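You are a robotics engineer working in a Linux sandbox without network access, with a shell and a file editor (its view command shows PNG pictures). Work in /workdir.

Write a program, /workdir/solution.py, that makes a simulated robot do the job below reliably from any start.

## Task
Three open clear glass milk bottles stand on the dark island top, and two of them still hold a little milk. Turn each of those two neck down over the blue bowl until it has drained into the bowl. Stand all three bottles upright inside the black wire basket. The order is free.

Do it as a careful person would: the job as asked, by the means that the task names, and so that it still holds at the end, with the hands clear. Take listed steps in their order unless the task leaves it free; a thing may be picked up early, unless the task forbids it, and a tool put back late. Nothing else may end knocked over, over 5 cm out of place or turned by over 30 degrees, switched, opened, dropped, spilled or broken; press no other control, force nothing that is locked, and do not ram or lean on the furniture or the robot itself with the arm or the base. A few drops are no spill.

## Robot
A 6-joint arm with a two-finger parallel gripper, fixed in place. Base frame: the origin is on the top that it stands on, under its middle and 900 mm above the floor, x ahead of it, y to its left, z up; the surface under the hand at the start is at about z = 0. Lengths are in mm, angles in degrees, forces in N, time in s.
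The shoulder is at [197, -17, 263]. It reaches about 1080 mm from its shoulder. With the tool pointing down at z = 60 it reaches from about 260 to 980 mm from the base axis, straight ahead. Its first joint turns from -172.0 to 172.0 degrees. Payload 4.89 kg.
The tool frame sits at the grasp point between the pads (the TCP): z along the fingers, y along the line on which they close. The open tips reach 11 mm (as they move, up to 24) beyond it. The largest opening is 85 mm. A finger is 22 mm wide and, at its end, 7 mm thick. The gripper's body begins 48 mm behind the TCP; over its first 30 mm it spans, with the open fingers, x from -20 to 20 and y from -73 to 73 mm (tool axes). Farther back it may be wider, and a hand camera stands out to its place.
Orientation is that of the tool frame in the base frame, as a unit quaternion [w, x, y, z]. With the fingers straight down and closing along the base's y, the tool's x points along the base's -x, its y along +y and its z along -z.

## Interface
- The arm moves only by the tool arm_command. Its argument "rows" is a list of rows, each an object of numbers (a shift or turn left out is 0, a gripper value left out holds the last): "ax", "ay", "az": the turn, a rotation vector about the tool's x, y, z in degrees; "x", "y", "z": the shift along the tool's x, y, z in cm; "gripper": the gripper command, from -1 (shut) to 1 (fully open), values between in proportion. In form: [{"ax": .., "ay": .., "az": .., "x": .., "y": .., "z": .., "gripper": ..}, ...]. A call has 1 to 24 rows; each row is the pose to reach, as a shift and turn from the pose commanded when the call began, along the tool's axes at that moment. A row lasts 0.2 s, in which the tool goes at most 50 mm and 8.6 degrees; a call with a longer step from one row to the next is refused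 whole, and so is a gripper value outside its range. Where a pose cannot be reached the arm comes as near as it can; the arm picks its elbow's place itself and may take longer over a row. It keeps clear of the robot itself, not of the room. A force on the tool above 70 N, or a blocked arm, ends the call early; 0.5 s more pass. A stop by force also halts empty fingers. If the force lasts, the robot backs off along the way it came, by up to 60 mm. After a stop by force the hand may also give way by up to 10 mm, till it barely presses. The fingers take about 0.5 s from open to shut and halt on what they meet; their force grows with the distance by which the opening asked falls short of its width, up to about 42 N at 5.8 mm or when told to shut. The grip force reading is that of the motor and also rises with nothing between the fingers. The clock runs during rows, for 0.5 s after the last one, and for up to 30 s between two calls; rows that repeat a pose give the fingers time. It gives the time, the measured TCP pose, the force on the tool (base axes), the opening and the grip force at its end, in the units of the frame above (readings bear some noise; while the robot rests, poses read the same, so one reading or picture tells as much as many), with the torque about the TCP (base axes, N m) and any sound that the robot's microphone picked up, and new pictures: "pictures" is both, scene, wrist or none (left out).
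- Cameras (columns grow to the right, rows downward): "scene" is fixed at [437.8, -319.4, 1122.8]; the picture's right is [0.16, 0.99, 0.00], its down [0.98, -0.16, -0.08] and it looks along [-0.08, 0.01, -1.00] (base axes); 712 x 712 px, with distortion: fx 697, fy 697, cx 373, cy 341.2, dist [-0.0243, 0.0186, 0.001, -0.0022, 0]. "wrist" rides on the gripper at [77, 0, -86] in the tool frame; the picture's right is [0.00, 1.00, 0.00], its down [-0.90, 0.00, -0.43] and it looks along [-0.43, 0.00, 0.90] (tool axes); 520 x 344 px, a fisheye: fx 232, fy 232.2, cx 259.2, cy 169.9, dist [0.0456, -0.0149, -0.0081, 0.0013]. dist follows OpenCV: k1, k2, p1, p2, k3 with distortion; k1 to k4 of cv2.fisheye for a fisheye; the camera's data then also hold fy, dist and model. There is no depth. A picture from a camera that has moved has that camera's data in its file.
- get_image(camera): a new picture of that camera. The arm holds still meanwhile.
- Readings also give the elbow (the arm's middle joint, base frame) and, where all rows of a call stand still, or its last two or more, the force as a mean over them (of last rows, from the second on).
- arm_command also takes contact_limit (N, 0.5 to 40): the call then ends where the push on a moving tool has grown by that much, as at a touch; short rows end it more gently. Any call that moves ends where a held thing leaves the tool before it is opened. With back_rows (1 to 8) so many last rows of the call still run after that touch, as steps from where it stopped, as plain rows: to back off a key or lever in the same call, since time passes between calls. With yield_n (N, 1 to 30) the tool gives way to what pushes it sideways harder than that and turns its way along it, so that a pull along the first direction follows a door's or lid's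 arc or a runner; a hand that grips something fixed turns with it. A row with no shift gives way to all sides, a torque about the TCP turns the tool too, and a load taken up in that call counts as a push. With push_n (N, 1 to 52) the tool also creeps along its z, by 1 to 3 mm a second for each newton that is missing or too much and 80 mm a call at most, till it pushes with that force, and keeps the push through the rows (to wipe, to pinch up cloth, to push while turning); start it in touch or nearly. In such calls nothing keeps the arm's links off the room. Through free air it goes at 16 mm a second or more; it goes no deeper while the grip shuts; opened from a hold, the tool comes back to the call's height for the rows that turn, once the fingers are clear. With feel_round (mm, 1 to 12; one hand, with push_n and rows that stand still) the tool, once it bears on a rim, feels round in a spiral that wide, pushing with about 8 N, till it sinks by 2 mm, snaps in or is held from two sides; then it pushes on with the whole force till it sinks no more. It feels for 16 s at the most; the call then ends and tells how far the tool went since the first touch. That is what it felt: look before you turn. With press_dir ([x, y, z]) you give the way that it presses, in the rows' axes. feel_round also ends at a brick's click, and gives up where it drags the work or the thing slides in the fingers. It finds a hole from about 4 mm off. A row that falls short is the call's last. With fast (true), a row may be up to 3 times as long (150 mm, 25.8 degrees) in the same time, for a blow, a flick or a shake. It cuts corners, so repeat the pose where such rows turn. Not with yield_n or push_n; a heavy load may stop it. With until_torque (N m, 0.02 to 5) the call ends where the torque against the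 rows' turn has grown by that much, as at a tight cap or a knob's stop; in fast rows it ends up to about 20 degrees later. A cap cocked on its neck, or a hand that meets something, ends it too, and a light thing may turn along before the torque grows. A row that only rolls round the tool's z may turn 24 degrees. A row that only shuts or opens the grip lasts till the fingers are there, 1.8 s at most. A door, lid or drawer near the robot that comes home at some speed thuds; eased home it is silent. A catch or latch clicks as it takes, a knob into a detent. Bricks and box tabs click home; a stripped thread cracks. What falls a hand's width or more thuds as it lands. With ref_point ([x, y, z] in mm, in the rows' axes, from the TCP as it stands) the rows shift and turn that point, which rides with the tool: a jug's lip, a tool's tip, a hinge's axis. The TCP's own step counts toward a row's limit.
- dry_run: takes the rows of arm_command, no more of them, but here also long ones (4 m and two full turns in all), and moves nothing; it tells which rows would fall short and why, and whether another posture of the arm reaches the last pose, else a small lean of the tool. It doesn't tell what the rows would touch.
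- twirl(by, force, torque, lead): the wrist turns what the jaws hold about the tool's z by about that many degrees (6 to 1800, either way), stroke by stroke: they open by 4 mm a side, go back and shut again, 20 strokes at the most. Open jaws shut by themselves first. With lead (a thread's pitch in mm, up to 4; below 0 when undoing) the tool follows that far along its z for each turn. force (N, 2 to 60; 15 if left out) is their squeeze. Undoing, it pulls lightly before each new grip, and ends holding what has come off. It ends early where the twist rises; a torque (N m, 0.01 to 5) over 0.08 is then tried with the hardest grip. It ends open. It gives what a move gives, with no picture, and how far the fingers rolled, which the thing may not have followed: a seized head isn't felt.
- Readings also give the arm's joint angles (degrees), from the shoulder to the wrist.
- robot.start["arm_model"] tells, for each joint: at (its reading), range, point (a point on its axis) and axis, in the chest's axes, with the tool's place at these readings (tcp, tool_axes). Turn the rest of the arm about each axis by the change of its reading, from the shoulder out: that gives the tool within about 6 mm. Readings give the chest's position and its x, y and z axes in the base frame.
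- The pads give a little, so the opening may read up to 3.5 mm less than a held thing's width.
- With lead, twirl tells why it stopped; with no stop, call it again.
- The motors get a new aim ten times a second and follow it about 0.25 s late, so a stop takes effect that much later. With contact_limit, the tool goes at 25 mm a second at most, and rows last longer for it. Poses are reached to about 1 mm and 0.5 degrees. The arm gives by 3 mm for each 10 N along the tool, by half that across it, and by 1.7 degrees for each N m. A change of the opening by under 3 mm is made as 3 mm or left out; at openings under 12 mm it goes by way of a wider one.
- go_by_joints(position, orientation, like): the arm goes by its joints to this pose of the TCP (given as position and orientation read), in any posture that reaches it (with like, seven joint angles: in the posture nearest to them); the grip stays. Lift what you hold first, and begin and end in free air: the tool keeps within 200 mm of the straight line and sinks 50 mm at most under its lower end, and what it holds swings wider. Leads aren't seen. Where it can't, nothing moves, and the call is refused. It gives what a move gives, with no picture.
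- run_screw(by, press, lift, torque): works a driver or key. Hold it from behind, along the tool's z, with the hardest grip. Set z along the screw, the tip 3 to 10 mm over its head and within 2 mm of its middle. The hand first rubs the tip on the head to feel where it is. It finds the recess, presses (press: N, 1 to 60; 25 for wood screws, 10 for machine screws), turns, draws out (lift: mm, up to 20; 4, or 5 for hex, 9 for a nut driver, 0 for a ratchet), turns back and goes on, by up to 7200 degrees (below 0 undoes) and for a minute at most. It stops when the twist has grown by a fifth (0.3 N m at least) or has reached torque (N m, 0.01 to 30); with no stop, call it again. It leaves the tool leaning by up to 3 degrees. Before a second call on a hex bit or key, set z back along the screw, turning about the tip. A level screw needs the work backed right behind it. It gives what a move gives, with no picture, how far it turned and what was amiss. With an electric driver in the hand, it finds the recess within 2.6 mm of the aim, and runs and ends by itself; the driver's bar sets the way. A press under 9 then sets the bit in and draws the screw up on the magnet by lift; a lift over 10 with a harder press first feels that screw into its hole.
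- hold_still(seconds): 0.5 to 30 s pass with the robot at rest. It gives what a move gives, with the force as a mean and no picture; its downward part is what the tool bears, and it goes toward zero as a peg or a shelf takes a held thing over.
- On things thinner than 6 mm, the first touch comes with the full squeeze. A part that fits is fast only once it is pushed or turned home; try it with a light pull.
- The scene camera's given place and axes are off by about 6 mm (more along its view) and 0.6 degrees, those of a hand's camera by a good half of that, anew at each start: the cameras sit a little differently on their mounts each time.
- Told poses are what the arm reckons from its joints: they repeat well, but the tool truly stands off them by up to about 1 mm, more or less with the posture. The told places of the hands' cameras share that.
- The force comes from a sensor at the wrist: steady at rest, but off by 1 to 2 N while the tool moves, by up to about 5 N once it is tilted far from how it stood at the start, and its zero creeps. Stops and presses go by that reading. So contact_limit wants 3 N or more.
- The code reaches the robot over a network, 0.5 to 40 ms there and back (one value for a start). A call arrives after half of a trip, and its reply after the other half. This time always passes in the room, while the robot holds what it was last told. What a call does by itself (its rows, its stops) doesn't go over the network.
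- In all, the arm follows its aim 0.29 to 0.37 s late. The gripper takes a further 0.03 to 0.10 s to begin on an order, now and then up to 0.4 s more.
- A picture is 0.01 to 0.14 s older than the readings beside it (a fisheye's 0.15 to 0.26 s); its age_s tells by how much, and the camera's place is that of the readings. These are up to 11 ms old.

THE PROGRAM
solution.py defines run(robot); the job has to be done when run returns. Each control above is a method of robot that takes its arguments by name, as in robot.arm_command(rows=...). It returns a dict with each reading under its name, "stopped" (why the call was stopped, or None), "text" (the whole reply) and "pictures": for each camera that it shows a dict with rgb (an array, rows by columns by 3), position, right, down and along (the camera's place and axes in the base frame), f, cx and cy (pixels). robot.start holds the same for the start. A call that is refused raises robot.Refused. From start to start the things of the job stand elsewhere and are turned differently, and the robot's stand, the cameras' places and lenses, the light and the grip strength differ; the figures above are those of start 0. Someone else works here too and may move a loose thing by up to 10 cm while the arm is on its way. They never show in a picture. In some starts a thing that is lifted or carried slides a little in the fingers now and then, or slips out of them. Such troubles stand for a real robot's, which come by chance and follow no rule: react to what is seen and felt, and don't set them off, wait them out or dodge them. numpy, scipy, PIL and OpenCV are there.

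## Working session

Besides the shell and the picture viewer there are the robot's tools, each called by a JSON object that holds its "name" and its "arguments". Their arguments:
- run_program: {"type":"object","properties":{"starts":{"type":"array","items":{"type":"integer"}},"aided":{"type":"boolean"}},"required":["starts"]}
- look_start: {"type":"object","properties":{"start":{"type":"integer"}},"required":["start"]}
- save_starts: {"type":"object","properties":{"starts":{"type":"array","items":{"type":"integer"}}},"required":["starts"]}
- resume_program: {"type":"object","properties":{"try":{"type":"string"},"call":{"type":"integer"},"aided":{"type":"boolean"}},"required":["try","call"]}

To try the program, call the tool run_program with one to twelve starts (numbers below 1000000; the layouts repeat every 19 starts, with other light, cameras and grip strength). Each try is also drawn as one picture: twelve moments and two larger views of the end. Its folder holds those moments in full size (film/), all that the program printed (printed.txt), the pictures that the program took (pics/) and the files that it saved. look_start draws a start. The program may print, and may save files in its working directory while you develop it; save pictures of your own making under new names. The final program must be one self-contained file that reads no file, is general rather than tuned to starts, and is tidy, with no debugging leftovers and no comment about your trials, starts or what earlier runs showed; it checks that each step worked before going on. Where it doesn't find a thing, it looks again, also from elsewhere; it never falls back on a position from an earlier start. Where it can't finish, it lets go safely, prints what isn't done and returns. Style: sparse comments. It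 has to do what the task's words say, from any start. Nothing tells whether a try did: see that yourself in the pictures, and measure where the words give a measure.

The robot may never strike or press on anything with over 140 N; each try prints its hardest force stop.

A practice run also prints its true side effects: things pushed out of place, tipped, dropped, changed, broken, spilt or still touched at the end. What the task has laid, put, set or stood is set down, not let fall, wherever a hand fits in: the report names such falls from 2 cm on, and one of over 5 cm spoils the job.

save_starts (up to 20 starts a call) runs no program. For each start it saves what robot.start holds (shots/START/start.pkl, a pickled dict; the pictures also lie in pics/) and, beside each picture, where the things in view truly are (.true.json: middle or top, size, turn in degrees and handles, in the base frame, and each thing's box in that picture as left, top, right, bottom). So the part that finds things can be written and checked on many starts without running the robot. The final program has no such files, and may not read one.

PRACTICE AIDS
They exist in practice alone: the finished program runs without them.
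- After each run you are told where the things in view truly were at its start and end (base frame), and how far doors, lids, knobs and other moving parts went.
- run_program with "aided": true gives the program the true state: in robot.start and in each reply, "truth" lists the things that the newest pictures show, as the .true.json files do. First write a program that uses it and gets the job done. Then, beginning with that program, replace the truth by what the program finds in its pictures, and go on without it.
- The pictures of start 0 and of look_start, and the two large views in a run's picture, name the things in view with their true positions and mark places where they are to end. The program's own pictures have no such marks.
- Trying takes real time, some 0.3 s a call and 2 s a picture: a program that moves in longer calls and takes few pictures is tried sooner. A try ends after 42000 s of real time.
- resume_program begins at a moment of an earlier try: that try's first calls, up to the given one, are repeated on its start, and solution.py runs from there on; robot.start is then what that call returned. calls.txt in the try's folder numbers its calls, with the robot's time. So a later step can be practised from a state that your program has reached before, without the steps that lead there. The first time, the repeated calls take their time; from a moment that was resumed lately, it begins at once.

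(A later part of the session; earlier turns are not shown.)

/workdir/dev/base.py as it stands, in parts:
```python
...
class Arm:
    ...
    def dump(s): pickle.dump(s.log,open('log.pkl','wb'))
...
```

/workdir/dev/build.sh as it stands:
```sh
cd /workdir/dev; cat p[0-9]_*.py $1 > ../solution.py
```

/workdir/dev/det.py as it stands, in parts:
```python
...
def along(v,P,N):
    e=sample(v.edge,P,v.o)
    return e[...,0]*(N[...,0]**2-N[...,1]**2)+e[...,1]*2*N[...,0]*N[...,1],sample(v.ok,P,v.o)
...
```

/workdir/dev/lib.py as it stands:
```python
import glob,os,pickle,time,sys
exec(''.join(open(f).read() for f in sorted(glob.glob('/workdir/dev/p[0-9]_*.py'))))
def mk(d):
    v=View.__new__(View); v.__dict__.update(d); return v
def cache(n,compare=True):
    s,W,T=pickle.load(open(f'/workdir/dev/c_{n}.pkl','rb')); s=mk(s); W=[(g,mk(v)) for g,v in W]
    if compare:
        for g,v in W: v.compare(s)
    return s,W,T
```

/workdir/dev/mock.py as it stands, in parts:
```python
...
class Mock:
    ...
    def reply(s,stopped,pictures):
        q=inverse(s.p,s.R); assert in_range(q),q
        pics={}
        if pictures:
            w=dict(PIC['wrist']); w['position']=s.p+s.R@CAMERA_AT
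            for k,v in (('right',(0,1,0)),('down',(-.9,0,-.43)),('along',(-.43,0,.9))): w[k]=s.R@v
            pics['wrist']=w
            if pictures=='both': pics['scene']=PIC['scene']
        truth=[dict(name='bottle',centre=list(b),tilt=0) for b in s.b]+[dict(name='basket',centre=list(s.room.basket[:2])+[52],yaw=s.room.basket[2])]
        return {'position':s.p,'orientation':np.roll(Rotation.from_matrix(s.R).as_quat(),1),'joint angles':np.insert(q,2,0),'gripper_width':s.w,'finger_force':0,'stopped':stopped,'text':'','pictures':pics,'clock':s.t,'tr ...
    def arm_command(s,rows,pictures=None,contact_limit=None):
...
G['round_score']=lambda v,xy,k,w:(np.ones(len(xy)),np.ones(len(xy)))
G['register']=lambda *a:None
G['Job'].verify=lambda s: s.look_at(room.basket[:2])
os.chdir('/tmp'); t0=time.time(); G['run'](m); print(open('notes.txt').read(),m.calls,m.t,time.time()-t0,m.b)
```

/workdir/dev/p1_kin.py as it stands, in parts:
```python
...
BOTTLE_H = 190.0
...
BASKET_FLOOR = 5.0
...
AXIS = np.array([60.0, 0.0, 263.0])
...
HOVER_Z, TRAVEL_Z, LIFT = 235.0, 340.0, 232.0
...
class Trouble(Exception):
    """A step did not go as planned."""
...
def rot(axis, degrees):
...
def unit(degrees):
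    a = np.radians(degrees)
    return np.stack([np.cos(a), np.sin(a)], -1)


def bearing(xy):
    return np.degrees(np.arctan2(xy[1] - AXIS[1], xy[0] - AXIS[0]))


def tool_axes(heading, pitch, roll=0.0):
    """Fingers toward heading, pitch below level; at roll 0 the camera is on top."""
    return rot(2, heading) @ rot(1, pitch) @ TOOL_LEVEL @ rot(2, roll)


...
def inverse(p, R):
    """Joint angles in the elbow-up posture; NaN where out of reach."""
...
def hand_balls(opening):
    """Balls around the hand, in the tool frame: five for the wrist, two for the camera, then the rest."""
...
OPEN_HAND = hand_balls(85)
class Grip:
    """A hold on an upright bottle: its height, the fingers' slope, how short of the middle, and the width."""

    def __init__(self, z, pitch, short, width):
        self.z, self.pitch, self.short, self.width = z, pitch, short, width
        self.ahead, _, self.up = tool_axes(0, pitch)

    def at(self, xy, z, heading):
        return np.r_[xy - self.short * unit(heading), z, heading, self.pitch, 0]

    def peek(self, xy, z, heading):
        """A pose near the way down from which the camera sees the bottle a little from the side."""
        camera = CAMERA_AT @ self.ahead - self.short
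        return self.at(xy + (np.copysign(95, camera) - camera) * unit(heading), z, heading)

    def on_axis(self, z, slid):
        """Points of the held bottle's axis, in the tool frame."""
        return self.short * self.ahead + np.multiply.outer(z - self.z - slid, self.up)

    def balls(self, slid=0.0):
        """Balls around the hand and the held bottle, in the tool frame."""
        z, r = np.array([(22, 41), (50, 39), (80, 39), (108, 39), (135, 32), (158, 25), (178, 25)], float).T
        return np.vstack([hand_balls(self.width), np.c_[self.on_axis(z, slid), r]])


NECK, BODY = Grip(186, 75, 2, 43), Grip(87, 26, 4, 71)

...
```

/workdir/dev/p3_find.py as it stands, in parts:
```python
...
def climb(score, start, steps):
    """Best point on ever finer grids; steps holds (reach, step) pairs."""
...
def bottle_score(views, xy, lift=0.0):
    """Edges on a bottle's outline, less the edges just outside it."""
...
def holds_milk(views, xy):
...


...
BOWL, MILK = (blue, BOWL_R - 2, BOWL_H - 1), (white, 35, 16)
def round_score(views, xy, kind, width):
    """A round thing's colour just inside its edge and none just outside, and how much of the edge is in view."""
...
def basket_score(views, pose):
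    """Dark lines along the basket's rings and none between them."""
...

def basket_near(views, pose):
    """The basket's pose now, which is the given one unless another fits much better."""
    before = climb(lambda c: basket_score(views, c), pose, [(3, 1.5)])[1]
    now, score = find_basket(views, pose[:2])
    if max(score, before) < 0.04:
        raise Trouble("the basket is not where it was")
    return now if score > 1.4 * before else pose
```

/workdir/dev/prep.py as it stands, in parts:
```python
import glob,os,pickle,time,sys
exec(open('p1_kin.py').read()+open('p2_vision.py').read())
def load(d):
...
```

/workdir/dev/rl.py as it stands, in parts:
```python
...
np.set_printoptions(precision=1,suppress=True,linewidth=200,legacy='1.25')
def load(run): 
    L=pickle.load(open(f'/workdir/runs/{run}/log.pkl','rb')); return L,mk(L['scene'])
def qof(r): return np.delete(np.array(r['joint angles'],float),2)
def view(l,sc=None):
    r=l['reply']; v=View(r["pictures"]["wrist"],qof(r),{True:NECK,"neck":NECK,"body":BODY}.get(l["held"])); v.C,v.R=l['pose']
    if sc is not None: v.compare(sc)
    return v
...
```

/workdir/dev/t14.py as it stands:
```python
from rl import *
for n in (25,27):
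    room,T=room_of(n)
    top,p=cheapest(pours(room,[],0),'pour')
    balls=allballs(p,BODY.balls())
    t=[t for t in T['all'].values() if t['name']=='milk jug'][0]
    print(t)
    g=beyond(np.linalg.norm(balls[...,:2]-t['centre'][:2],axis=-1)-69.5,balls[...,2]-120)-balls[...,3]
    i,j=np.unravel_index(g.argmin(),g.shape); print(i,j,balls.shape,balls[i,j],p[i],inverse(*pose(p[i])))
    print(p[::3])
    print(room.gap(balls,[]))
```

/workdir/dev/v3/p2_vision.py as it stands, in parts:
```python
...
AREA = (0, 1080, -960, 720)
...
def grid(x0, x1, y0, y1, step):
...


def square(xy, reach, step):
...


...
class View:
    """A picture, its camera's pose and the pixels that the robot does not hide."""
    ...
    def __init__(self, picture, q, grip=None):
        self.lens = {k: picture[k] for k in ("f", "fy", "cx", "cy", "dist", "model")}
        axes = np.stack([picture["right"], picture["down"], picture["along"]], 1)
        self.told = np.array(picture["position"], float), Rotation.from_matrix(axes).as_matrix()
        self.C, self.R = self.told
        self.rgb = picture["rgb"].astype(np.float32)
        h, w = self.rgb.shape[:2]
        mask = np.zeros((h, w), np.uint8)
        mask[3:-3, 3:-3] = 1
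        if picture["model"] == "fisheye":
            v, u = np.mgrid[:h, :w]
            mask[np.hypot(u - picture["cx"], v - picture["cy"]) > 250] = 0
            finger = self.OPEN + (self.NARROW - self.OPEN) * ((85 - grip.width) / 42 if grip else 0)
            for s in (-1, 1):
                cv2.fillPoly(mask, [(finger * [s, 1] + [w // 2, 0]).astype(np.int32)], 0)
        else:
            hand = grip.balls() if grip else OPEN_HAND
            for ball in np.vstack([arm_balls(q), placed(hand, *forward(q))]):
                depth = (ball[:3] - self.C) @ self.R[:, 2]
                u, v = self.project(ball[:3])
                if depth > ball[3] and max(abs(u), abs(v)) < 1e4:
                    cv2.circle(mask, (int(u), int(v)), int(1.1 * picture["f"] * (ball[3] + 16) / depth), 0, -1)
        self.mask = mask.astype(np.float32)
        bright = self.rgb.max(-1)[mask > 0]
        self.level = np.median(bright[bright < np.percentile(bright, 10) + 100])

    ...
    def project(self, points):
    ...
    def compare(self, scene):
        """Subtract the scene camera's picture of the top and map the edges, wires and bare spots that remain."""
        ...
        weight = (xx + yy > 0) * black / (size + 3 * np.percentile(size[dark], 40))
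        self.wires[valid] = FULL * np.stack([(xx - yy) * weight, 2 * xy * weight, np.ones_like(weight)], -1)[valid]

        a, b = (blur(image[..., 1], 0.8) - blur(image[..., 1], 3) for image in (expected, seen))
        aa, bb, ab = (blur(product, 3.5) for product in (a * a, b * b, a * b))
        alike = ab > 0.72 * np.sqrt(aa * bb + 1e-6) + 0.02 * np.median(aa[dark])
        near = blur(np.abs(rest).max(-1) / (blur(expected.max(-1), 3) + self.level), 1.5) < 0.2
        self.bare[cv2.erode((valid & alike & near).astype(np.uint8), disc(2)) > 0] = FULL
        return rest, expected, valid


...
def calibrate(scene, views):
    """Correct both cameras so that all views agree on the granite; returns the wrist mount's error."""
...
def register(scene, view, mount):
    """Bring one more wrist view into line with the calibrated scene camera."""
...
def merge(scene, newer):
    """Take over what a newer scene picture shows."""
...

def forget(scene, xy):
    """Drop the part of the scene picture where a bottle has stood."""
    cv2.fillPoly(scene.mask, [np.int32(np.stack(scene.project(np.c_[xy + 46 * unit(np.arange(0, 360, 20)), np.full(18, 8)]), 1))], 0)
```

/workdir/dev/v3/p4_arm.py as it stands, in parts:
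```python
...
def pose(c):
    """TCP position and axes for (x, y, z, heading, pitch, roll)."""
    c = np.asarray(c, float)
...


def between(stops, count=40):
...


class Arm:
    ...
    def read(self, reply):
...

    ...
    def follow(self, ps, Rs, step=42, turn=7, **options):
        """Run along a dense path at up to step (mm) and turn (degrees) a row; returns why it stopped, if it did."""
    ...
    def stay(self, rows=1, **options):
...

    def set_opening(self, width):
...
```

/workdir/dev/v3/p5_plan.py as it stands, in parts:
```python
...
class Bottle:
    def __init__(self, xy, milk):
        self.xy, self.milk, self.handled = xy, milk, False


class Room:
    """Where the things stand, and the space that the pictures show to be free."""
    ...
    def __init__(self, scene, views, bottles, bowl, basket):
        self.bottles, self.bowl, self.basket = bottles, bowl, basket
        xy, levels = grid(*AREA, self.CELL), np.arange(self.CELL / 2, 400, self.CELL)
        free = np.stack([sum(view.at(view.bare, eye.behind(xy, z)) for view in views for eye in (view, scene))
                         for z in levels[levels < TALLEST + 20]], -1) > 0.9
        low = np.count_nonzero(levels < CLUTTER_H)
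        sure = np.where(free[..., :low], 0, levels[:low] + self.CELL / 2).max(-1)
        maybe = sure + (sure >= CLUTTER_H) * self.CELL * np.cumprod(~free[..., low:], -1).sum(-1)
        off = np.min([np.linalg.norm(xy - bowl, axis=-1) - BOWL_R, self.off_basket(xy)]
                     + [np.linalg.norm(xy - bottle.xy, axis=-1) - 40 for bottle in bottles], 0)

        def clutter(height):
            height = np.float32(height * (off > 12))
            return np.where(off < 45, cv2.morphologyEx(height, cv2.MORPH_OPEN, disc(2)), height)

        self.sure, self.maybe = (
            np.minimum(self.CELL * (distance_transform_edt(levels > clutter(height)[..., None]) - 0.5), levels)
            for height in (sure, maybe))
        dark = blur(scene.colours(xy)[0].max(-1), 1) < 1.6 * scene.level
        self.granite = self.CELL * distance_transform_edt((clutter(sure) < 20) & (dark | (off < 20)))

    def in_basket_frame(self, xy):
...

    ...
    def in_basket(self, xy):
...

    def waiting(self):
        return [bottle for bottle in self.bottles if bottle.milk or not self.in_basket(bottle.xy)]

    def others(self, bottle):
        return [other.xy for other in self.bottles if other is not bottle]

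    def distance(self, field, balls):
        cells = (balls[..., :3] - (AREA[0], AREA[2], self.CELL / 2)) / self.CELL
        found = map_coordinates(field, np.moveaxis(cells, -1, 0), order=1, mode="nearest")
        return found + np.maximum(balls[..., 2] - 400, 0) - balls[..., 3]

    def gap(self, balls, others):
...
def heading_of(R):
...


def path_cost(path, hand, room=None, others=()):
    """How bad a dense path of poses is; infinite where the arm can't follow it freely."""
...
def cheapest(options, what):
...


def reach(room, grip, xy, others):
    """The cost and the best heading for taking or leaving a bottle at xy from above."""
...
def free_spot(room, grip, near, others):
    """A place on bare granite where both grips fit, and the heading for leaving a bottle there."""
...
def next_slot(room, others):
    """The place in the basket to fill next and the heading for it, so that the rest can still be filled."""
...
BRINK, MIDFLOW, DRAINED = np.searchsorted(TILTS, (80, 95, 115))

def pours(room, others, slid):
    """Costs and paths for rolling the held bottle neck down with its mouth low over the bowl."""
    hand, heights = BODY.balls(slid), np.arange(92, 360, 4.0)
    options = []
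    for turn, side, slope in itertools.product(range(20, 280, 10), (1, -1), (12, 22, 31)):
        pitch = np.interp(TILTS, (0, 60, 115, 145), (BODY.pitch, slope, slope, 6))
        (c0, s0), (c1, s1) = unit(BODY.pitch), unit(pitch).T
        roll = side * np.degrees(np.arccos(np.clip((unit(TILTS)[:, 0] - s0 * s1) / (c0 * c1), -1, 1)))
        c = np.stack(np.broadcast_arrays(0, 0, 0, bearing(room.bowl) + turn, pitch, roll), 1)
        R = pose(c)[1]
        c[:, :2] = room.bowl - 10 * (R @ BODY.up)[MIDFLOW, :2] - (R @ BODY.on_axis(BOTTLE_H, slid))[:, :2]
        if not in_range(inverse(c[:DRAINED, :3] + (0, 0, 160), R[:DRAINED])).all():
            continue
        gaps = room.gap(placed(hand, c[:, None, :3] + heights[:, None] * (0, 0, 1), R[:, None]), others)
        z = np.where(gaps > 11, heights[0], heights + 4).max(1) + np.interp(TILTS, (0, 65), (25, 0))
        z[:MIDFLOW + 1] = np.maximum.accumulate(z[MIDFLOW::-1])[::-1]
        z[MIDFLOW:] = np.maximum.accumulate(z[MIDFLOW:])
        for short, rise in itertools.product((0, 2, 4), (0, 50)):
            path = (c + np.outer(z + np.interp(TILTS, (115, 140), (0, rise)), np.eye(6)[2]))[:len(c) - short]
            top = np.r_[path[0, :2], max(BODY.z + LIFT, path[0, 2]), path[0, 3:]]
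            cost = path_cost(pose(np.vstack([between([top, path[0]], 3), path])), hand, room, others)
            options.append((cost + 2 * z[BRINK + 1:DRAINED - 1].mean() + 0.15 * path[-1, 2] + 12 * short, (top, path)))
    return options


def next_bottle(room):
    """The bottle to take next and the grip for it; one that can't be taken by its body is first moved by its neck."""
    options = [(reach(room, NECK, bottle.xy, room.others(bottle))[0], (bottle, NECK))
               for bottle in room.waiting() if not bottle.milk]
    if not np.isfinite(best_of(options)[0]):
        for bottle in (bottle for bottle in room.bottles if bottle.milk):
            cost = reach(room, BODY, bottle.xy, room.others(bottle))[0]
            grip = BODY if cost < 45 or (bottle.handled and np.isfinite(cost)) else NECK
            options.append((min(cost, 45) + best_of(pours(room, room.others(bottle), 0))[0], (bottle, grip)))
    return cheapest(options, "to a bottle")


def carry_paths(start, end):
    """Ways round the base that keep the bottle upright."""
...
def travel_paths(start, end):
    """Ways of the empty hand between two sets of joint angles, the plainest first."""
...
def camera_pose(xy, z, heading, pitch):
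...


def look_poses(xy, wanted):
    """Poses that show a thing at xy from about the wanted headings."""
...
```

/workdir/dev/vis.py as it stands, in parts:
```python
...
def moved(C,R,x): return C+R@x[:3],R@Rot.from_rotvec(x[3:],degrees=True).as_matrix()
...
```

View /workdir/dev/a.png

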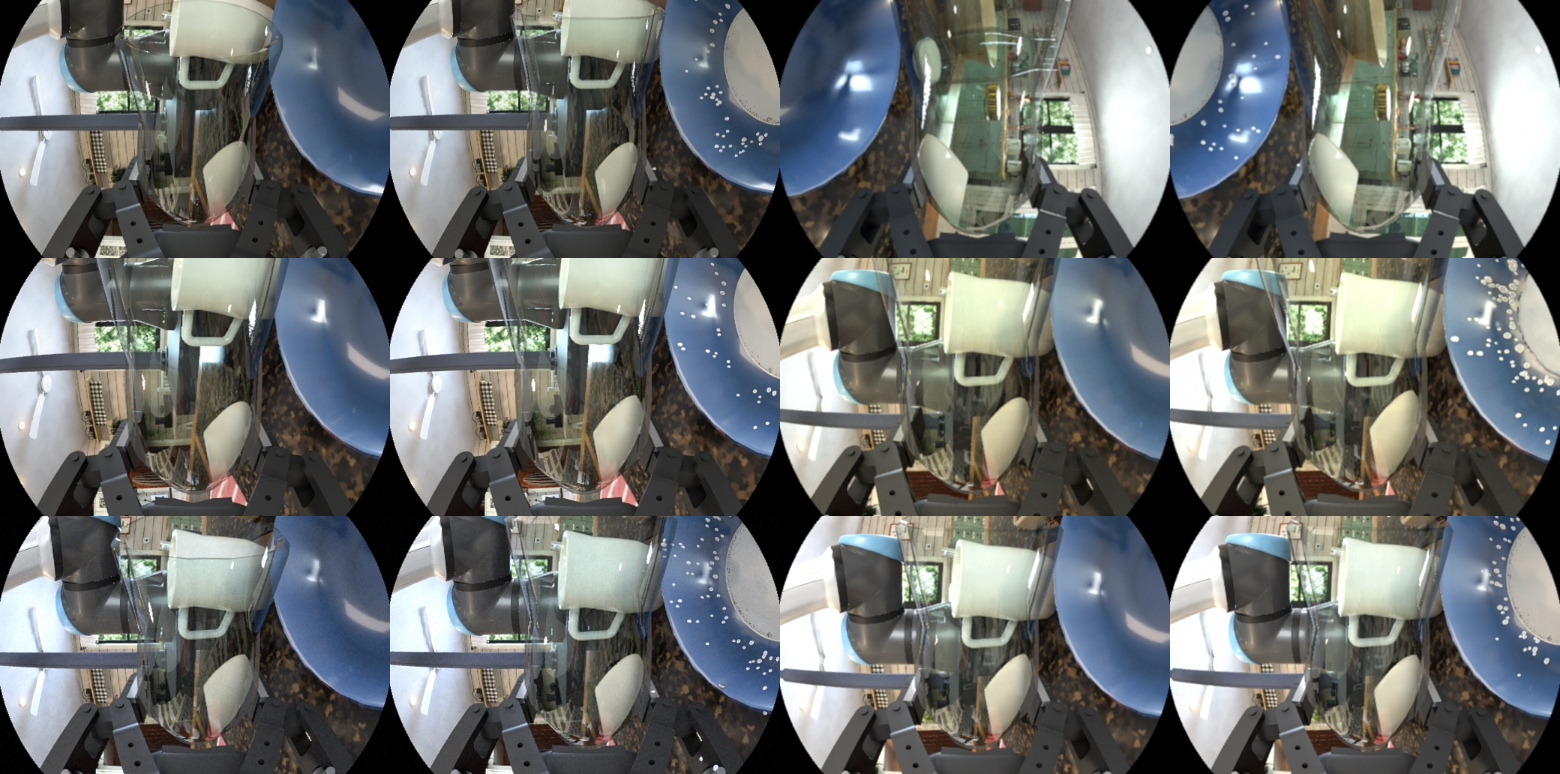

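```bash
cd /workdir/dev; python - <<'E'
s=open('p1_kin.py').read()
s=s.replace('''    """A hold on an upright bottle: its height, the fingers' slope, how short of the middle, and the width."""

    def __init__(self, z, pitch, short, width):
        self.z, self.pitch, self.short, self.width = z, pitch, short, width
        self.ahead, _, self.up = tool_axes(0, pitch)
''','''    """A hold on an upright bottle: height, slope of the fingers, how short of the middle, width, room to slide."""

    def __init__(self, z, pitch, short, width, play):
        self.z, self.pitch, self.short, self.width, self.play = z, pitch, short, width, play
        self.ahead, _, self.up = tool_axes(0, pitch)
        z, r = np.array([(22, 41), (50, 39), (80, 39), (108, 39), (135, 32), (158, 25), (178, 25)], float).T
        self.balls = np.vstack([hand_balls(width), np.c_[self.on_axis(z), r]])
''')
s=s.replace('''    def on_axis(self, z, slid):
        """Points of the held bottle's axis, in the tool frame."""
        return self.short * self.ahead + np.multiply.outer(z - self.z - slid, self.up)

    def balls(self, slid=0.0):
        """Balls around the hand and the held bottle, in the tool frame."""
        z, r = np.array([(22, 41), (50, 39), (80, 39), (108, 39), (135, 32), (158, 25), (178, 25)], float).T
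        return np.vstack([hand_balls(self.width), np.c_[self.on_axis(z, slid), r]])
''','''    def on_axis(self, z):
        """Points of the held bottle's axis, in the tool frame."""
        return self.short * self.ahead + np.multiply.outer(z - self.z, self.up)
''')
s=s.replace('Grip(186, 75, 2, 43), Grip(87, 26, 4, 71)','Grip(186, 75, 2, 43, 28), Grip(87, 26, 4, 71, 45)')
open('p1_kin.py','w').write(s)

s=open('p2_vision.py').read()
s=s.replace('grip.balls() if grip','grip.balls if grip')
s=s.replace('        return rest, expected, valid\n','')
s=s.replace('''


def forget(scene, xy):
    """Drop the part of the scene picture where a bottle has stood."""
    cv2.fillPoly(scene.mask, [np.int32(np.stack(scene.project(np.c_[xy + 46 * unit(np.arange(0, 360, 20)), np.full(18, 8)]), 1))], 0)
''','''

def forget(scene, xy):
    """Drop the part of the scene picture where a bottle has stood."""
    foot = np.c_[xy + 46 * unit(np.arange(0, 360, 20)), np.full(18, 8)]
    cv2.fillPoly(scene.mask, [np.int32(np.stack(scene.project(foot), 1))], 0)


''')
open('p2_vision.py','w').write(s)

s=open('p3_find.py').read()
s=s.replace('\n\n\n\ndef basket_near','\n\n\ndef basket_near')
open('p3_find.py','w').write(s.rstrip('\n')+'\n\n\n')
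s=open('p4_arm.py').read()
open('p4_arm.py','w').write(s.strip('\n')+'\n\n\n')

s=open('p5_plan.py').read()
s=s.replace('''        self.xy, self.milk, self.handled = xy, milk, False
''','''        self.xy, self.milk = xy, milk
        self.handled = self.sought = False
        self.pours = 0
''')
s=s.replace('''np.minimum(self.CELL * (distance_transform_edt(levels > clutter(height)[..., None]) - 0.5), levels)
''','''np.float32(np.minimum(self.CELL * (distance_transform_edt(levels > clutter(height)[..., None]) - 0.5), levels))
''')
s=s.replace('''    def waiting(self):
        return [bottle for bottle in self.bottles if bottle.milk or not self.in_basket(bottle.xy)]
''','''    def waiting(self):
        return [bottle for bottle in self.bottles if bottle.milk or not self.in_basket(bottle.xy)]

    def move_basket(self, now):
        """Take a new pose for the basket; the bottles in it go along."""
        now = np.r_[now[:2], self.basket[2] + (now[2] - self.basket[2] + 90) % 180 - 90]
        for bottle in self.bottles:
            if self.in_basket(bottle.xy):
                bottle.xy = now[:2] + rot(2, now[2])[:2, :2] @ self.in_basket_frame(bottle.xy)
        self.basket = now
''')
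s=s.replace('def pours(room, others, slid):','def pours(room, others):')
s=s.replace('hand, heights = BODY.balls(slid), np.arange','hand, heights = BODY.balls, np.arange')
s=s.replace('BODY.on_axis(BOTTLE_H, slid)','BODY.on_axis(BOTTLE_H)')
s=s.replace('pours(room, room.others(bottle), 0)','pours(room, room.others(bottle))')
open('p5_plan.py','w').write(s.strip('\n')+'\n\n\n')
E
cat > p6_job.py <<'E'
# ------------------------------------------------------------------------ job

# The wrist camera's distance from the arm's axis, its bearing, and the hand's heading from that bearing
SURVEY = [(350, 60, 180), (620, 48, 110), (400, 20, 260), (640, 22, 180), (780, -8, 70), (560, -6, 260),
          (340, -20, 100), (600, -33, 180), (780, -42, 70), (350, -62, 250), (620, -62, 110), (600, -82, 180)]
AROUND = np.array([60, 180, 280])


class Job:
    def __init__(self, robot):
        self.arm = Arm(robot)
        self.scene = View(robot.start["pictures"]["scene"], self.arm.q)
        self.mount = self.room = self.held = self.grip = None
        self.surveys, self.blocked = 0, []

    # Moving

    def check_hold(self):
        if self.held and self.arm.width < 30:
            self.held = self.grip = None
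            raise Trouble("a bottle slipped out of the fingers")

    def move(self, path, **options):
        stopped = self.arm.follow(*path, **options)
        self.check_hold()
        if stopped or np.linalg.norm(self.arm.p - path[0][-1]) > 10:
            raise Trouble(f"the arm did not get there ({stopped})")

    def plumb(self, z):
        p, R = self.arm.aim
        return np.array([[p[0], p[1], z]]), R[None]

    def lower(self, z, step=5):
        """Go straight down to z; tells whether a touch ended it."""
        touched = self.arm.follow(*self.plumb(z), step=step, contact_limit=4.5)
        self.check_hold()
        return bool(touched)

    def rise(self):
        """Go straight up to where the hand, or what it holds, is above the things."""
        for z, step in ((HOVER_Z, 15), (self.grip.z + LIFT if self.held else TRAVEL_Z, 30)):
            if self.arm.p[2] < z - 5:
                self.move(self.plumb(z), step=step)

    def travel(self, c):
        """Take the empty hand to a pose, above everything."""
        paths = travel_paths(self.arm.q, inverse(*pose(c)))
        options = [(path_cost((p[6:], R[6:]), OPEN_HAND) + 12 * i, (p, R)) for i, (p, R) in enumerate(paths)]
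        self.move(cheapest(options, "for the arm"))

    def here(self):
        p, R = self.arm.aim
        return np.r_[p, heading_of(R), self.grip.pitch, 0]

    def carry(self, c):
        options = [(path_cost(path, self.grip.balls, self.room, self.room.others(self.held)) + 5 * i, path)
                   for i, path in enumerate(carry_paths(self.here(), c))]
        self.move(cheapest(options, "to carry the bottle"), step=36, turn=6)

    def let_go(self):
        self.held = self.grip = None
        self.arm.set_opening(85)
        self.rise()

    # Looking

    def look(self, pictures="wrist"):
        """The wrist camera's view and, if asked for, the scene camera's."""
        self.arm.stay(pictures=pictures)
        shots = self.arm.reply["pictures"]
        views = [View(shots[name], self.arm.q, self.grip) for name in ("wrist", "scene") if name in shots]
        for view in views[1:]:
            view.C, view.R = self.scene.C, self.scene.R
            merge(self.scene, view)
        if self.mount is not None:
            register(self.scene, views[0], self.mount)
            views[0].compare(self.scene)
        return views

    def look_at(self, xy, headings=AROUND):
        views = []
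        for c in look_poses(xy, bearing(xy) + headings):
            self.travel(c)
            views.append(self.look()[0])
        return views

    def look_over(self):
        """Views of the whole top, from a little elsewhere each time."""
        turn = (0, 8, 4)[self.surveys % 3]
        self.surveys += 1
        views = []
        for i, (r, angle, heading) in enumerate(SURVEY):
            self.travel(camera_pose(AXIS[:2] + r * unit(angle + turn), 450, angle + turn + heading, 64.5))
            views.append(self.look("both" if i in (0, 1, 9, 11) else "wrist")[0])
        if self.mount is None:
            self.mount = calibrate(self.scene, views)
        for view in views:
            view.compare(self.scene)
        return views

    def survey(self):
        """Find the bowl, the basket and the bottles that don't yet stand in it."""
        views = self.look_over()
        bowl, bowl_fit = find_round(views, grid(*AREA, 10), BOWL)
        basket, basket_fit = find_basket(views)
        if bowl_fit < 0.35 or basket_fit < 0.06:
            raise Trouble("the bowl or the basket was not found")
        bottles = []
        if self.room:
            self.room.move_basket(basket)
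            bottles = [bottle for bottle in self.room.bottles if self.room.in_basket(bottle.xy)]
        wanted = 3 - len(bottles)

        def candidates():
            return [(score, xy) for score, xy in find_bottles(views, grid(*AREA, 4), 14)
                    if all(np.linalg.norm(xy - bottle.xy) > 60 for bottle in bottles)]

        found = candidates() if wanted else []
        if len(found) > wanted:
            doubtful = [xy for score, xy in found[:wanted + 2] if 0.7 * found[wanted - 1][0] < score < 1.4 * found[wanted][0]]
            for xy in doubtful:
                views += self.look_at(xy, AROUND[::2])
            found = candidates() if doubtful else found
        bottles += [Bottle(xy, holds_milk(views, xy)) for score, xy in found[:wanted] if score > 0.14]
        if len(bottles) < 3 and self.surveys < 3:
            raise Trouble("a bottle was not found")
        self.room = Room(self.scene, views, bottles, bowl, basket)

    def search(self, bottle):
        """Look from all sides for a bottle that is not where it was."""
        self.let_go()
        views = self.look_at(bottle.xy)
        found = [xy for score, xy in find_bottles(views, square(bottle.xy, 128, 4), 8)
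                 if score > 0.12 and (holds_milk(views, xy) or not bottle.milk)
                 and all(np.linalg.norm(xy - other) > 60 for other in self.room.others(bottle))]
        if not found:
            raise Trouble("a bottle is not where it was")
        bottle.xy, bottle.sought = found[0], True

    def watch(self, views):
        """Follow the bowl and the standing bottles with milk, which someone may have moved."""
        room = self.room
        room.bowl = moved_to(views, room.bowl, BOWL)
        for bottle in room.bottles:
            if bottle.milk and bottle is not self.held:
                xy = moved_to(views, bottle.xy, MILK)
                if all(np.linalg.norm(xy - other) > 60 for other in room.others(bottle)):
                    bottle.xy = xy

    def bottle_stays(self, bottle):
        """Check from close above that the bottle is where and as it was thought to be; if not, note what is so."""
        view, = self.look()
        xy, score = bottle_near(view, bottle.xy)
        off = np.linalg.norm(xy - bottle.xy)
        sought, bottle.sought = bottle.sought, False
        if score > (0.42 if off > 5 else 0.28):
            if off > 5 or bottle.handled:
                bottle.xy = xy
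            if off > 14:
                return False
        elif not sought:
            self.search(bottle)
            return False
        if not bottle.milk and bottle.pours < 2 and holds_milk([view], bottle.xy):
            bottle.milk = True
            return False
        return True

    def basket_stays(self):
        now = basket_near(self.look(), self.room.basket)
        if now is self.room.basket:
            return True
        self.room.move_basket(now)
        return False

    # Handling

    def pick(self, bottle, grip):
        heading = cheapest([reach(self.room, grip, bottle.xy, self.room.others(bottle))], "to a bottle")
        self.travel(grip.peek(bottle.xy, TRAVEL_Z, heading))
        self.move(self.plumb(HOVER_Z), step=25)
        if not self.bottle_stays(bottle):
            return self.rise()
        self.move(pose([grip.at(bottle.xy, HOVER_Z, heading)]), step=15)
        if self.lower(grip.z):
            return self.search(bottle)
        self.arm.set_opening(0)
        if abs(self.arm.width - grip.width) > 6:
            return self.search(bottle)
        if not self.hangs_well(grip):
            bottle.handled = True
            return self.let_go()
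        self.held, self.grip = bottle, grip
        forget(self.scene, bottle.xy)
        self.rise()
        self.watch(self.look("both"))

    def hangs_well(self, grip):
        """Lift the bottle and feel that it came along; one that has slid in the fingers is stood back."""
        self.arm.follow(*self.plumb(grip.z + 35), step=7)
        if self.arm.width < 30 or self.arm.follow(*self.plumb(grip.z + 5), step=3, contact_limit=4.5):
            return False
        return self.arm.width > 30

    def drain(self):
        """Roll the bottle neck down over the bowl, slowly while the milk runs."""
        start, bowl = self.here(), self.room.bowl
        top, path = cheapest(pours(self.room, self.room.others(self.held)), "to pour")
        self.carry(top)
        stops = np.vstack([top, path])
        try:
            self.move(pose(between(stops[:BRINK + 2], 4)), step=20, turn=3.5)
            views = self.look("both")
            if round_score(views, bowl[None], BOWL, 6)[0][0] > 0.3:
                self.move(pose(between(path[BRINK:DRAINED + 1], 4)), step=6, turn=0.9)
                self.move(pose(between(path[DRAINED:], 4)), step=10, turn=3)
                self.arm.stay(15)
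                self.held.milk = False
                self.held.pours += 1
        finally:
            p, R = pose(stops)
            away = np.linalg.norm(p - self.arm.p, axis=1) + 200 * np.linalg.norm(R - self.arm.R, axis=(1, 2))
            self.arm.follow(*pose(between(stops[away.argmin()::-1], 4)), step=25, turn=5)
        self.check_hold()
        if self.held.milk:
            views += self.look()
            self.carry(start)
            self.watch(views + self.look("both"))
            if self.room.bowl is bowl:
                raise Trouble("the bowl is not where it was")

    def set_down(self, xy, floor):
        """Lower the bottle till it stands, and let go."""
        level = self.grip.z + floor
        touched = self.lower(level + 18) or self.lower(level - 30, step=2)
        if not touched or self.arm.p[2] > level + self.grip.play:
            self.blocked.append(xy)
            raise Trouble("a bottle found no footing")
        self.held.xy, self.held.handled = xy, True
        self.let_go()

    def set_aside(self):
        self.watch(self.look("both"))
        xy, heading = free_spot(self.room, self.grip, self.held.xy, self.room.others(self.held) + self.blocked)
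        self.carry(self.grip.at(xy, self.grip.z + LIFT, heading))
        self.set_down(xy, 0)

    def stand_in_basket(self):
        xy, heading = next_slot(self.room, self.room.others(self.held))
        self.carry(NECK.at(xy, NECK.z + LIFT, heading))
        if self.basket_stays():
            if self.lower(NECK.z + 130):
                raise Trouble("something is in the way over the basket")
            if self.basket_stays():
                return self.set_down(xy, BASKET_FLOOR)
            self.rise()

    def step(self):
        if not self.held:
            self.pick(*next_bottle(self.room))
        elif self.grip is BODY and self.held.milk:
            self.drain()
        elif self.grip is BODY or self.held.milk:
            self.set_aside()
        else:
            self.stand_in_basket()

    def verify(self):
        """Look at the basket, and strike the bottles that don't stand in it off the list."""
        room = self.room
        views = self.look_at(room.basket[:2])
        room.move_basket(basket_near(views, room.basket))
        room.bottles = [bottle for bottle in room.bottles
                        if climb(lambda c: bottle_score(views, c), bottle.xy, [(12, 1.5)])[1] > 0.045]
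        if len(room.bottles) < 3:
            raise Trouble("not all three bottles are seen in the basket")

    def clear_hand(self):
        """Get the hand up and empty, with any bottle stood on the top."""
        for _ in range(4):
            try:
                self.arm.stay()
                self.check_hold()
                if self.held:
                    self.rise()
                    self.set_aside()
                return self.let_go()
            except Trouble as trouble:
                print(f"While letting go: {trouble}.")

    def report(self):
        if not self.room:
            return print("Not done: no bottle is drained or in the basket.")
        bottles, waiting = self.room.bottles, self.room.waiting()
        print(f"Not done: {3 - len(bottles) + len(waiting)} of the bottles are not in the basket, "
              f"{sum(bottle.milk for bottle in bottles)} hold milk and {3 - len(bottles)} were not found."
              + (" One is still in the hand, for want of a place to stand it." if self.held else ""))

    def do(self):
        steps = iter(range(50))
        for _ in range(6):
            try:
                self.survey()
                for _ in steps:
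                    if not (self.held or self.room.waiting()):
                        return self.verify()
                    self.step()
                break
            except Trouble as trouble:
                print(f"Looking afresh: {trouble}.")
                self.clear_hand()
                if self.held:
                    break
        self.clear_hand()
        self.report()


def run(robot):
    Job(robot).do()
E
cat > hook.py <<'E'


import pickle, traceback, sys
np.set_printoptions(precision=2, suppress=True, linewidth=200, legacy="1.25")
_N, _J = [0], []
_look = Job.look
def _ref(self):
    return (self.scene.rgb.clip(0, 255).astype(np.uint8), self.scene.mask > 0)
def _logged(self, *a, tag=None, **k):
    views = _look(self, *a, **k)
    f = sys._getframe(1)
    tag = tag or (f.f_code.co_name if f.f_code.co_name != "look_at" else f.f_back.f_code.co_name)
    room = self.room and dict(bowl=self.room.bowl, basket=self.room.basket, bottles=[(b.xy, b.milk, b is self.held) for b in self.room.bottles])
    pickle.dump(dict(tag=tag, reply=dict(self.arm.reply), held={NECK: "neck", BODY: "body"}.get(self.grip), pose=(views[0].C, views[0].R), room=room,
                     ref=None if len(views) < 2 else _ref(self)), open(f"look_{_N[0]:03}.pkl", "wb"))
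    _N[0] += 1
    return views
Job.look = _logged
def note(*w):
    open("notes.txt", "a").write(" ".join(str(round(float(x), 3) if isinstance(x, (float, np.floating)) else x) for x in (_N[0] - 1, round(_J[0].arm.reply["clock"])) + w) + "\n")
def _true(name, xy):
    ts = [t for t in _J[0].arm.reply.get("truth", []) if name in t["name"] and "centre" in t]
    return min(ts, key=lambda t: np.linalg.norm(np.array(t["centre"][:2]) - xy[:2]), default=None)
_near, _basket, _moved, _find, _findb, _findr = bottle_near, basket_near, moved_to, find_bottles, find_basket, find_round
def bottle_near(view, xy, tag="hover"):
    got, score = _near(view, xy); t = _true("bottle", xy)
    note(tag, "shift", got - xy, score, holds_milk([view], got), t and ("err", got - t["centre"][:2], t["tilt"]))
    return got, score
def find_bottles(views, xy, count):
    found = _find(views, xy, count)
    note("found", len(views), [(round(float(s), 2), p, "M" * int(holds_milk(views, p))) for s, p in found[:5]])
    return found
def find_basket(views, around=None):
    got = _findb(views, around)
    if around is None: note("basket found", *got)
    return got
def find_round(views, xy, kind):
    got = _findr(views, xy, kind)
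    if len(views) > 8: note("bowl found", *got)
    return got
def basket_near(views, pose):
    t = _true("basket", pose)
    before = climb(lambda c: basket_score(views, c), pose, [(3, 1.5)]); now, score = find_basket(views, pose[:2])
    note("basket", before[0] - pose, before[1], now - pose, score, t and np.r_[t["centre"][:2], t["yaw"]] - pose)
    if len(views) > 1:
        note("verify", [(round(s, 3), p - b.xy, holds_milk(views, p)) for b in _J[0].room.bottles for p, s in [climb(lambda c: bottle_score(views, c), b.xy, [(12, 1.5)])]])
    return _basket(views, pose)
def moved_to(views, xy, kind):
    got = _moved(views, xy, kind)
    if got is not xy:
        t = _true("soup" if kind is BOWL else "bottle", got)
        note("moved", "bowl" if kind is BOWL else "milk", xy, got, t and t["centre"])
    return got
for _name in ("survey", "pick", "search", "drain", "set_aside", "stand_in_basket", "verify", "clear_hand"):
    def _wrap(f, name):
        def g(self, *a):
            note(">", name, *((a[0].xy, a[0].milk) if a else ()), *("NB"[x is BODY] for x in a[1:]))
            if name == "pick": self._picking = a
            try:
                return f(self, *a)
            except Trouble as t:
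                note("TROUBLE", name, t); raise
            finally:
                if name == "survey": pickle.dump(dict(scene=self.scene.__dict__, mount=self.mount), open(f"scene_{_N[0]:03}.pkl", "wb"))
        return g
    setattr(Job, _name, _wrap(getattr(Job, _name), _name))
_lower, _hangs = Job.lower, Job.hangs_well
def _lowered(self, z, step=5):
    got = _lower(self, z, step)
    caller = sys._getframe(1).f_code.co_name
    if got: note("touch", caller, self.arm.p[2] - (self.grip.z if self.grip else z), self.arm.width, self.arm.reply["ft_force"], self.arm.reply["stopped"])
    if caller == "pick" and not got and GRASP_LOOK:
        bottle_near(_logged(self, tag="grasp")[0], self._picking[0].xy, "grasp")
    return got
def _hung(self, grip):
    w = self.arm.width; got = _hangs(self, grip)
    note("hangs", got, self.arm.p[2] - grip.z, w, self.arm.width, self.arm.reply["finger_force"], self.arm.reply["ft_force"])
    return got
Job.lower, Job.hangs_well, GRASP_LOOK = _lowered, _hung, True
def run(robot):
    job = Job(robot); _J.append(job)
    pickle.dump(robot.start, open("start.pkl", "wb"))
    try:
        job.do()
        import resource; note("end", resource.getrusage(resource.RUSAGE_SELF).ru_maxrss // 1024, "MB")
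    except Exception:
        note(traceback.format_exc())
        print(traceback.format_exc()[-300:])
E
python - <<'E'
s=open('/workdir/dev/rl.py').read()
s=s.replace('''def load(run): 
''','''def load(run): 
    if not os.path.exists(f'/workdir/runs/{run}/log.pkl'):
        rd=lambda f:pickle.load(open(f,'rb'))
        L=dict(start=rd(f'/workdir/runs/{run}/start.pkl'),looks=[rd(f) for f in sorted(glob.glob(f'/workdir/runs/{run}/look_*.pkl'))],**rd(sorted(glob.glob(f'/workdir/runs/{run}/scene_*.pkl'))[0]))
        return L,mk(L['scene'])
''')
open('/workdir/dev/rl.py','w').write(s)
s=open('/workdir/dev/mock.py').read()
s=s.replace("G['register']","G['_near']=lambda v,xy:(xy,1)\nG['_basket']=lambda v,p:p\nG['register']").replace("os.chdir('/tmp');","os.makedirs('/tmp/mock',exist_ok=True); os.chdir('/tmp/mock'); open('notes.txt','w');")
open('/workdir/dev/mock.py','w').write(s)
E
python mock.py 24 2>&1 | cut -c1-170 | tail -60
```

```text
Traceback (most recent call last):
  File "/workdir/dev/mock.py", line 35, in <module>
    room,T=room_of(int(sys.argv[1])); m=Mock(room)
                                        ~~~~^^^^^^
  File "/workdir/dev/mock.py", line 10, in __init__
    s.p,s.R=toolpose(L['start']); s.start=s.reply(None,'both')
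                                          ~~~~~~~^^^^^^^^^^^^^
  File "/workdir/dev/mock.py", line 12, in reply
    q=inverse(s.p,s.R); assert in_range(q),q
                               ~~~~~~~~^^^
AssertionError: [-97.14  -9.63 107.4   97.77  90.   -97.14]
```

```bash
cd /workdir/dev; sed -i 's/assert in_range(q),q/assert in_range(q) or s.t<3,q/' mock.py; python mock.py 24 2>&1 | cut -c1-170 | tail -70; cat t16.py; grep -n "balls(" t*.py | head
```

```text
Traceback (most recent call last):
  File "<string>", line 84, in run
  File "<string>", line 1244, in do
  File "<string>", line 1197, in step
  File "<string>", line 60, in g
  File "<string>", line 1127, in pick
  File "<string>", line 77, in _hung
KeyError: 'ft_force'

-1 0 > pick [ 513. -123.] False N
0 6 hover shift [0. 0.] 1 False ('err', array([0., 0.]), 0)
1 11 grasp shift [0. 0.] 1 False ('err', array([0., 0.]), 0)
1 17 Traceback (most recent call last):
  File "<string>", line 84, in run
  File "<string>", line 1244, in do
  File "<string>", line 1197, in step
  File "<string>", line 60, in g
  File "<string>", line 1127, in pick
  File "<string>", line 77, in _hung
KeyError: 'ft_force'

 9 17.09999999999998 0.6712296009063721 [array([ 400., -200.,   95.]), array([ 470., -350.,   95.]), array([ 513., -123.,  100.])]
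from t15 import *
def best(a,b):
    cs=[path_cost((p[6:],R[6:]),OPEN_HAND)+12*i for i,(p,R) in enumerate(travel_paths(a,b))]; return int(np.argmin(cs)),min(cs)
S={t:[inverse(*pose(camera_pose(AXIS[:2] + r * unit(angle + t), 450, angle + t + heading, 64.5))) for r,angle,heading in SURVEY] for t in (0,8,4)}
for t,Q in S.items(): print(t,[(i,round(c)) for i,c in (best(a,b) for a,b in zip(Q,Q[1:]+Q[:1]))])
import glob
st=[pickle.load(open(f,'rb'))['joint angles'] for f in sorted(glob.glob('/workdir/shots/*/start.pkl'))]
print(len(st),[(i,round(c)) for i,c in (best(np.delete(np.array(q),2),S[0][0]) for q in st)])
rng=np.random.default_rng(0); P=[]
for n in range(19,38):
    room,T=room_of(n); Q=[S[0][0],S[0][-1]]
    for xy in [room.basket[:2]]+[b.xy+rng.uniform(-70,70,2) for b in room.bottles]:
        lp=look_poses(xy,bearing(xy)+AROUND)
        if len(lp)<3: print(n,'few',xy,len(lp))
        Q+=[inverse(*pose(c)) for c in lp]
    for b in room.bottles:
        for g in (NECK,BODY):
            c,h=reach(room,g,b.xy,room.others(b))
            if np.isfinite(c): Q.append(inverse(*pose(g.peek(b.xy,TRAVEL_Z,h))))
    xy,h=next_slot(room,[]); Q.append(inverse(*pose(NECK.at(xy,TRAVEL_Z,h))))
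    res=[]
    for k in range(24):
        i,j=rng.choice(len(Q),2,replace=False); r=best(Q[i],Q[j]); res.append(r[0])
        if r[1]>100: print(n,i,j,Q[i],Q[j],r)
    print(n,np.bincount(res,minlength=9),flush=True)
t11.py:9:        arm,hand=arm_balls(q),placed(OPEN_HAND,*path); outer=np.concatenate([arm[:,19:],hand],1)
t14.py:5:    balls=allballs(p,BODY.balls())
t15.py:3:    q = inverse(*path); arm, hand = arm_balls(q), placed(hand, *path); outer = np.concatenate([arm[:, 19:], hand], 1)
t9.py:2:def carry(room,grip,a,b,oth): return '%.0f'%min(path_cost(p,grip.balls(),room,oth) for p in carry_paths(a,b))
t9.py:9:        print('|','B' if grip is BODY else 'N','%.0f/%.0f'%(c,true_gap(allballs([grip.at(b.xy,grip.z,h)],OPEN_HAND),T)),end=' ')
```

```bash
cd /workdir/dev; sed -i "s/'finger_force':0,/'finger_force':0,'ft_force':0,/" mock.py; sed -i 's/balls()/balls/; s/,oth,0)/,oth)/' t9.py t14.py; python mock.py 24 2>&1 | cut -c1-170 | tail -70; python - <<'E'
import pickle
L=pickle.load(open('/workdir/runs/015_start2/log.pkl','rb')); r=L['looks'][20]['reply']; print(r.keys()); print(r['text'])
E
```

```text
-1 0 > pick [ 513. -123.] False N
0 6 hover shift [0. 0.] 1 False ('err', array([0., 0.]), 0)
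1 11 grasp shift [0. 0.] 1 False ('err', array([0., 0.]), 0)
1 17 hangs True 5.0 43 43 0 0
2 22 > stand_in_basket
3 27 basket [-3.   1.5  0. ] 0.027 [-184.5  -34.   308. ] 0.074 [0. 0. 0.]
4 33 basket [-3. -3.  3.] 0.022 [-276.5 -143.   306.5] 0.135 [0. 0. 0.]
4 41 touch set_down 3.8 43 0 touch
4 45 > pick [ 400. -200.] True B
5 51 hover shift [0. 0.] 1 True ('err', array([0., 0.]), 0)
6 61 grasp shift [0. 0.] 1 True ('err', array([0., 0.]), 0)
6 67 hangs True 5.0 71 71 0 0
7 72 > drain
8 109 > set_aside
9 124 touch set_down -1.2 71 0 touch
9 129 > pick [ 400. -200.] False N
10 135 hover shift [0. 0.] 1 False ('err', array([ 0., -0.]), 0)
11 140 grasp shift [0. 0.] 1 False ('err', array([ 0., -0.]), 0)
11 146 hangs True 5.0 43 43 0 0
12 151 > stand_in_basket
13 155 basket [0.  3.  1.5] 0.018 [ -7.  216.5 242. ] 0.063 [0. 0. 0.]
14 161 basket [-3.  -1.5 -3. ] 0.016 [ 313.5 -190.   337. ] 0.096 [0. 0. 0.]
14 169 touch set_down 5.72 43 0 touch
14 173 > pick [ 470. -350.] True B
15 178 hover shift [0. 0.] 1 True ('err', array([0., 0.]), 0)
16 188 grasp shift [0. 0.] 1 True ('err', array([0., 0.]), 0)
16 194 hangs True 5.0 71 71 0 0
17 199 > drain
18 239 > set_aside
19 258 touch set_down -1.2 71 0 touch
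19 263 > pick [ 470. -350.] False N
20 269 hover shift [0. 0.] 1 False ('err', array([ 0., -0.]), 0)
21 274 grasp shift [0. 0.] 1 False ('err', array([ 0., -0.]), 0)
21 280 hangs True 5.0 43 43 0 0
22 284 > stand_in_basket
23 289 basket [-3.   3.  -1.5] 0.026 [-202.     8.5  324.5] 0.072 [0. 0. 0.]
24 294 basket [ 0.  -3.   1.5] 0.031 [ -67.5 -114.   219.5] 0.071 [0. 0. 0.]
24 302 touch set_down 5.72 43 0 touch
26 314 end 255 MB
 129 314.49999999999267 32.308642625808716 [array([ 170.73, -683.08,   99.52]), array([ 235.64, -629.02,   99.52]), array([ 303.66, -678.89,   98.8 ])]
dict_keys(['stopped', 'text', 'clock', 'position', 'orientation', 'ft_force', 'mean force', 'moment', 'gripper_width', 'finger_force', 'joint angles', 'elbow', "joints allow a turn about the tool's z of", 'chest position', 'chest axes', 'truth', 'pictures'])
clock: 172.1
position: [403.4, -659.0, 311.1]
orientation: [-0.053, 0.9, 0.417, 0.117]
ft_force: [-0.1, -0.6, -3.0]
mean force: [-0.14, -0.39, -2.88]
moment: [0.03, 0.0, 0.05]
gripper_width: 43.1
finger_force: 31.2
joint angles: [-76.8, 38.9, 0.0, 56.0, 86.1, 78.1, 52.6]
elbow: [128.1, -258.0, 593.9]
joints allow a turn about the tool's z of: [120.0, -220.0]
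chest position: [0.1, -0.0, 263.1]
chest axes: [[1.0, 0.0, 0.0], [0.0, 1.0, 0.0001], [0.0, -0.0001, 1.0]]
```

```bash
cd /workdir/dev; sh build.sh hook.py; python -c "import ast;ast.parse(open('/workdir/solution.py').read())"
```

```text
(no output)
```

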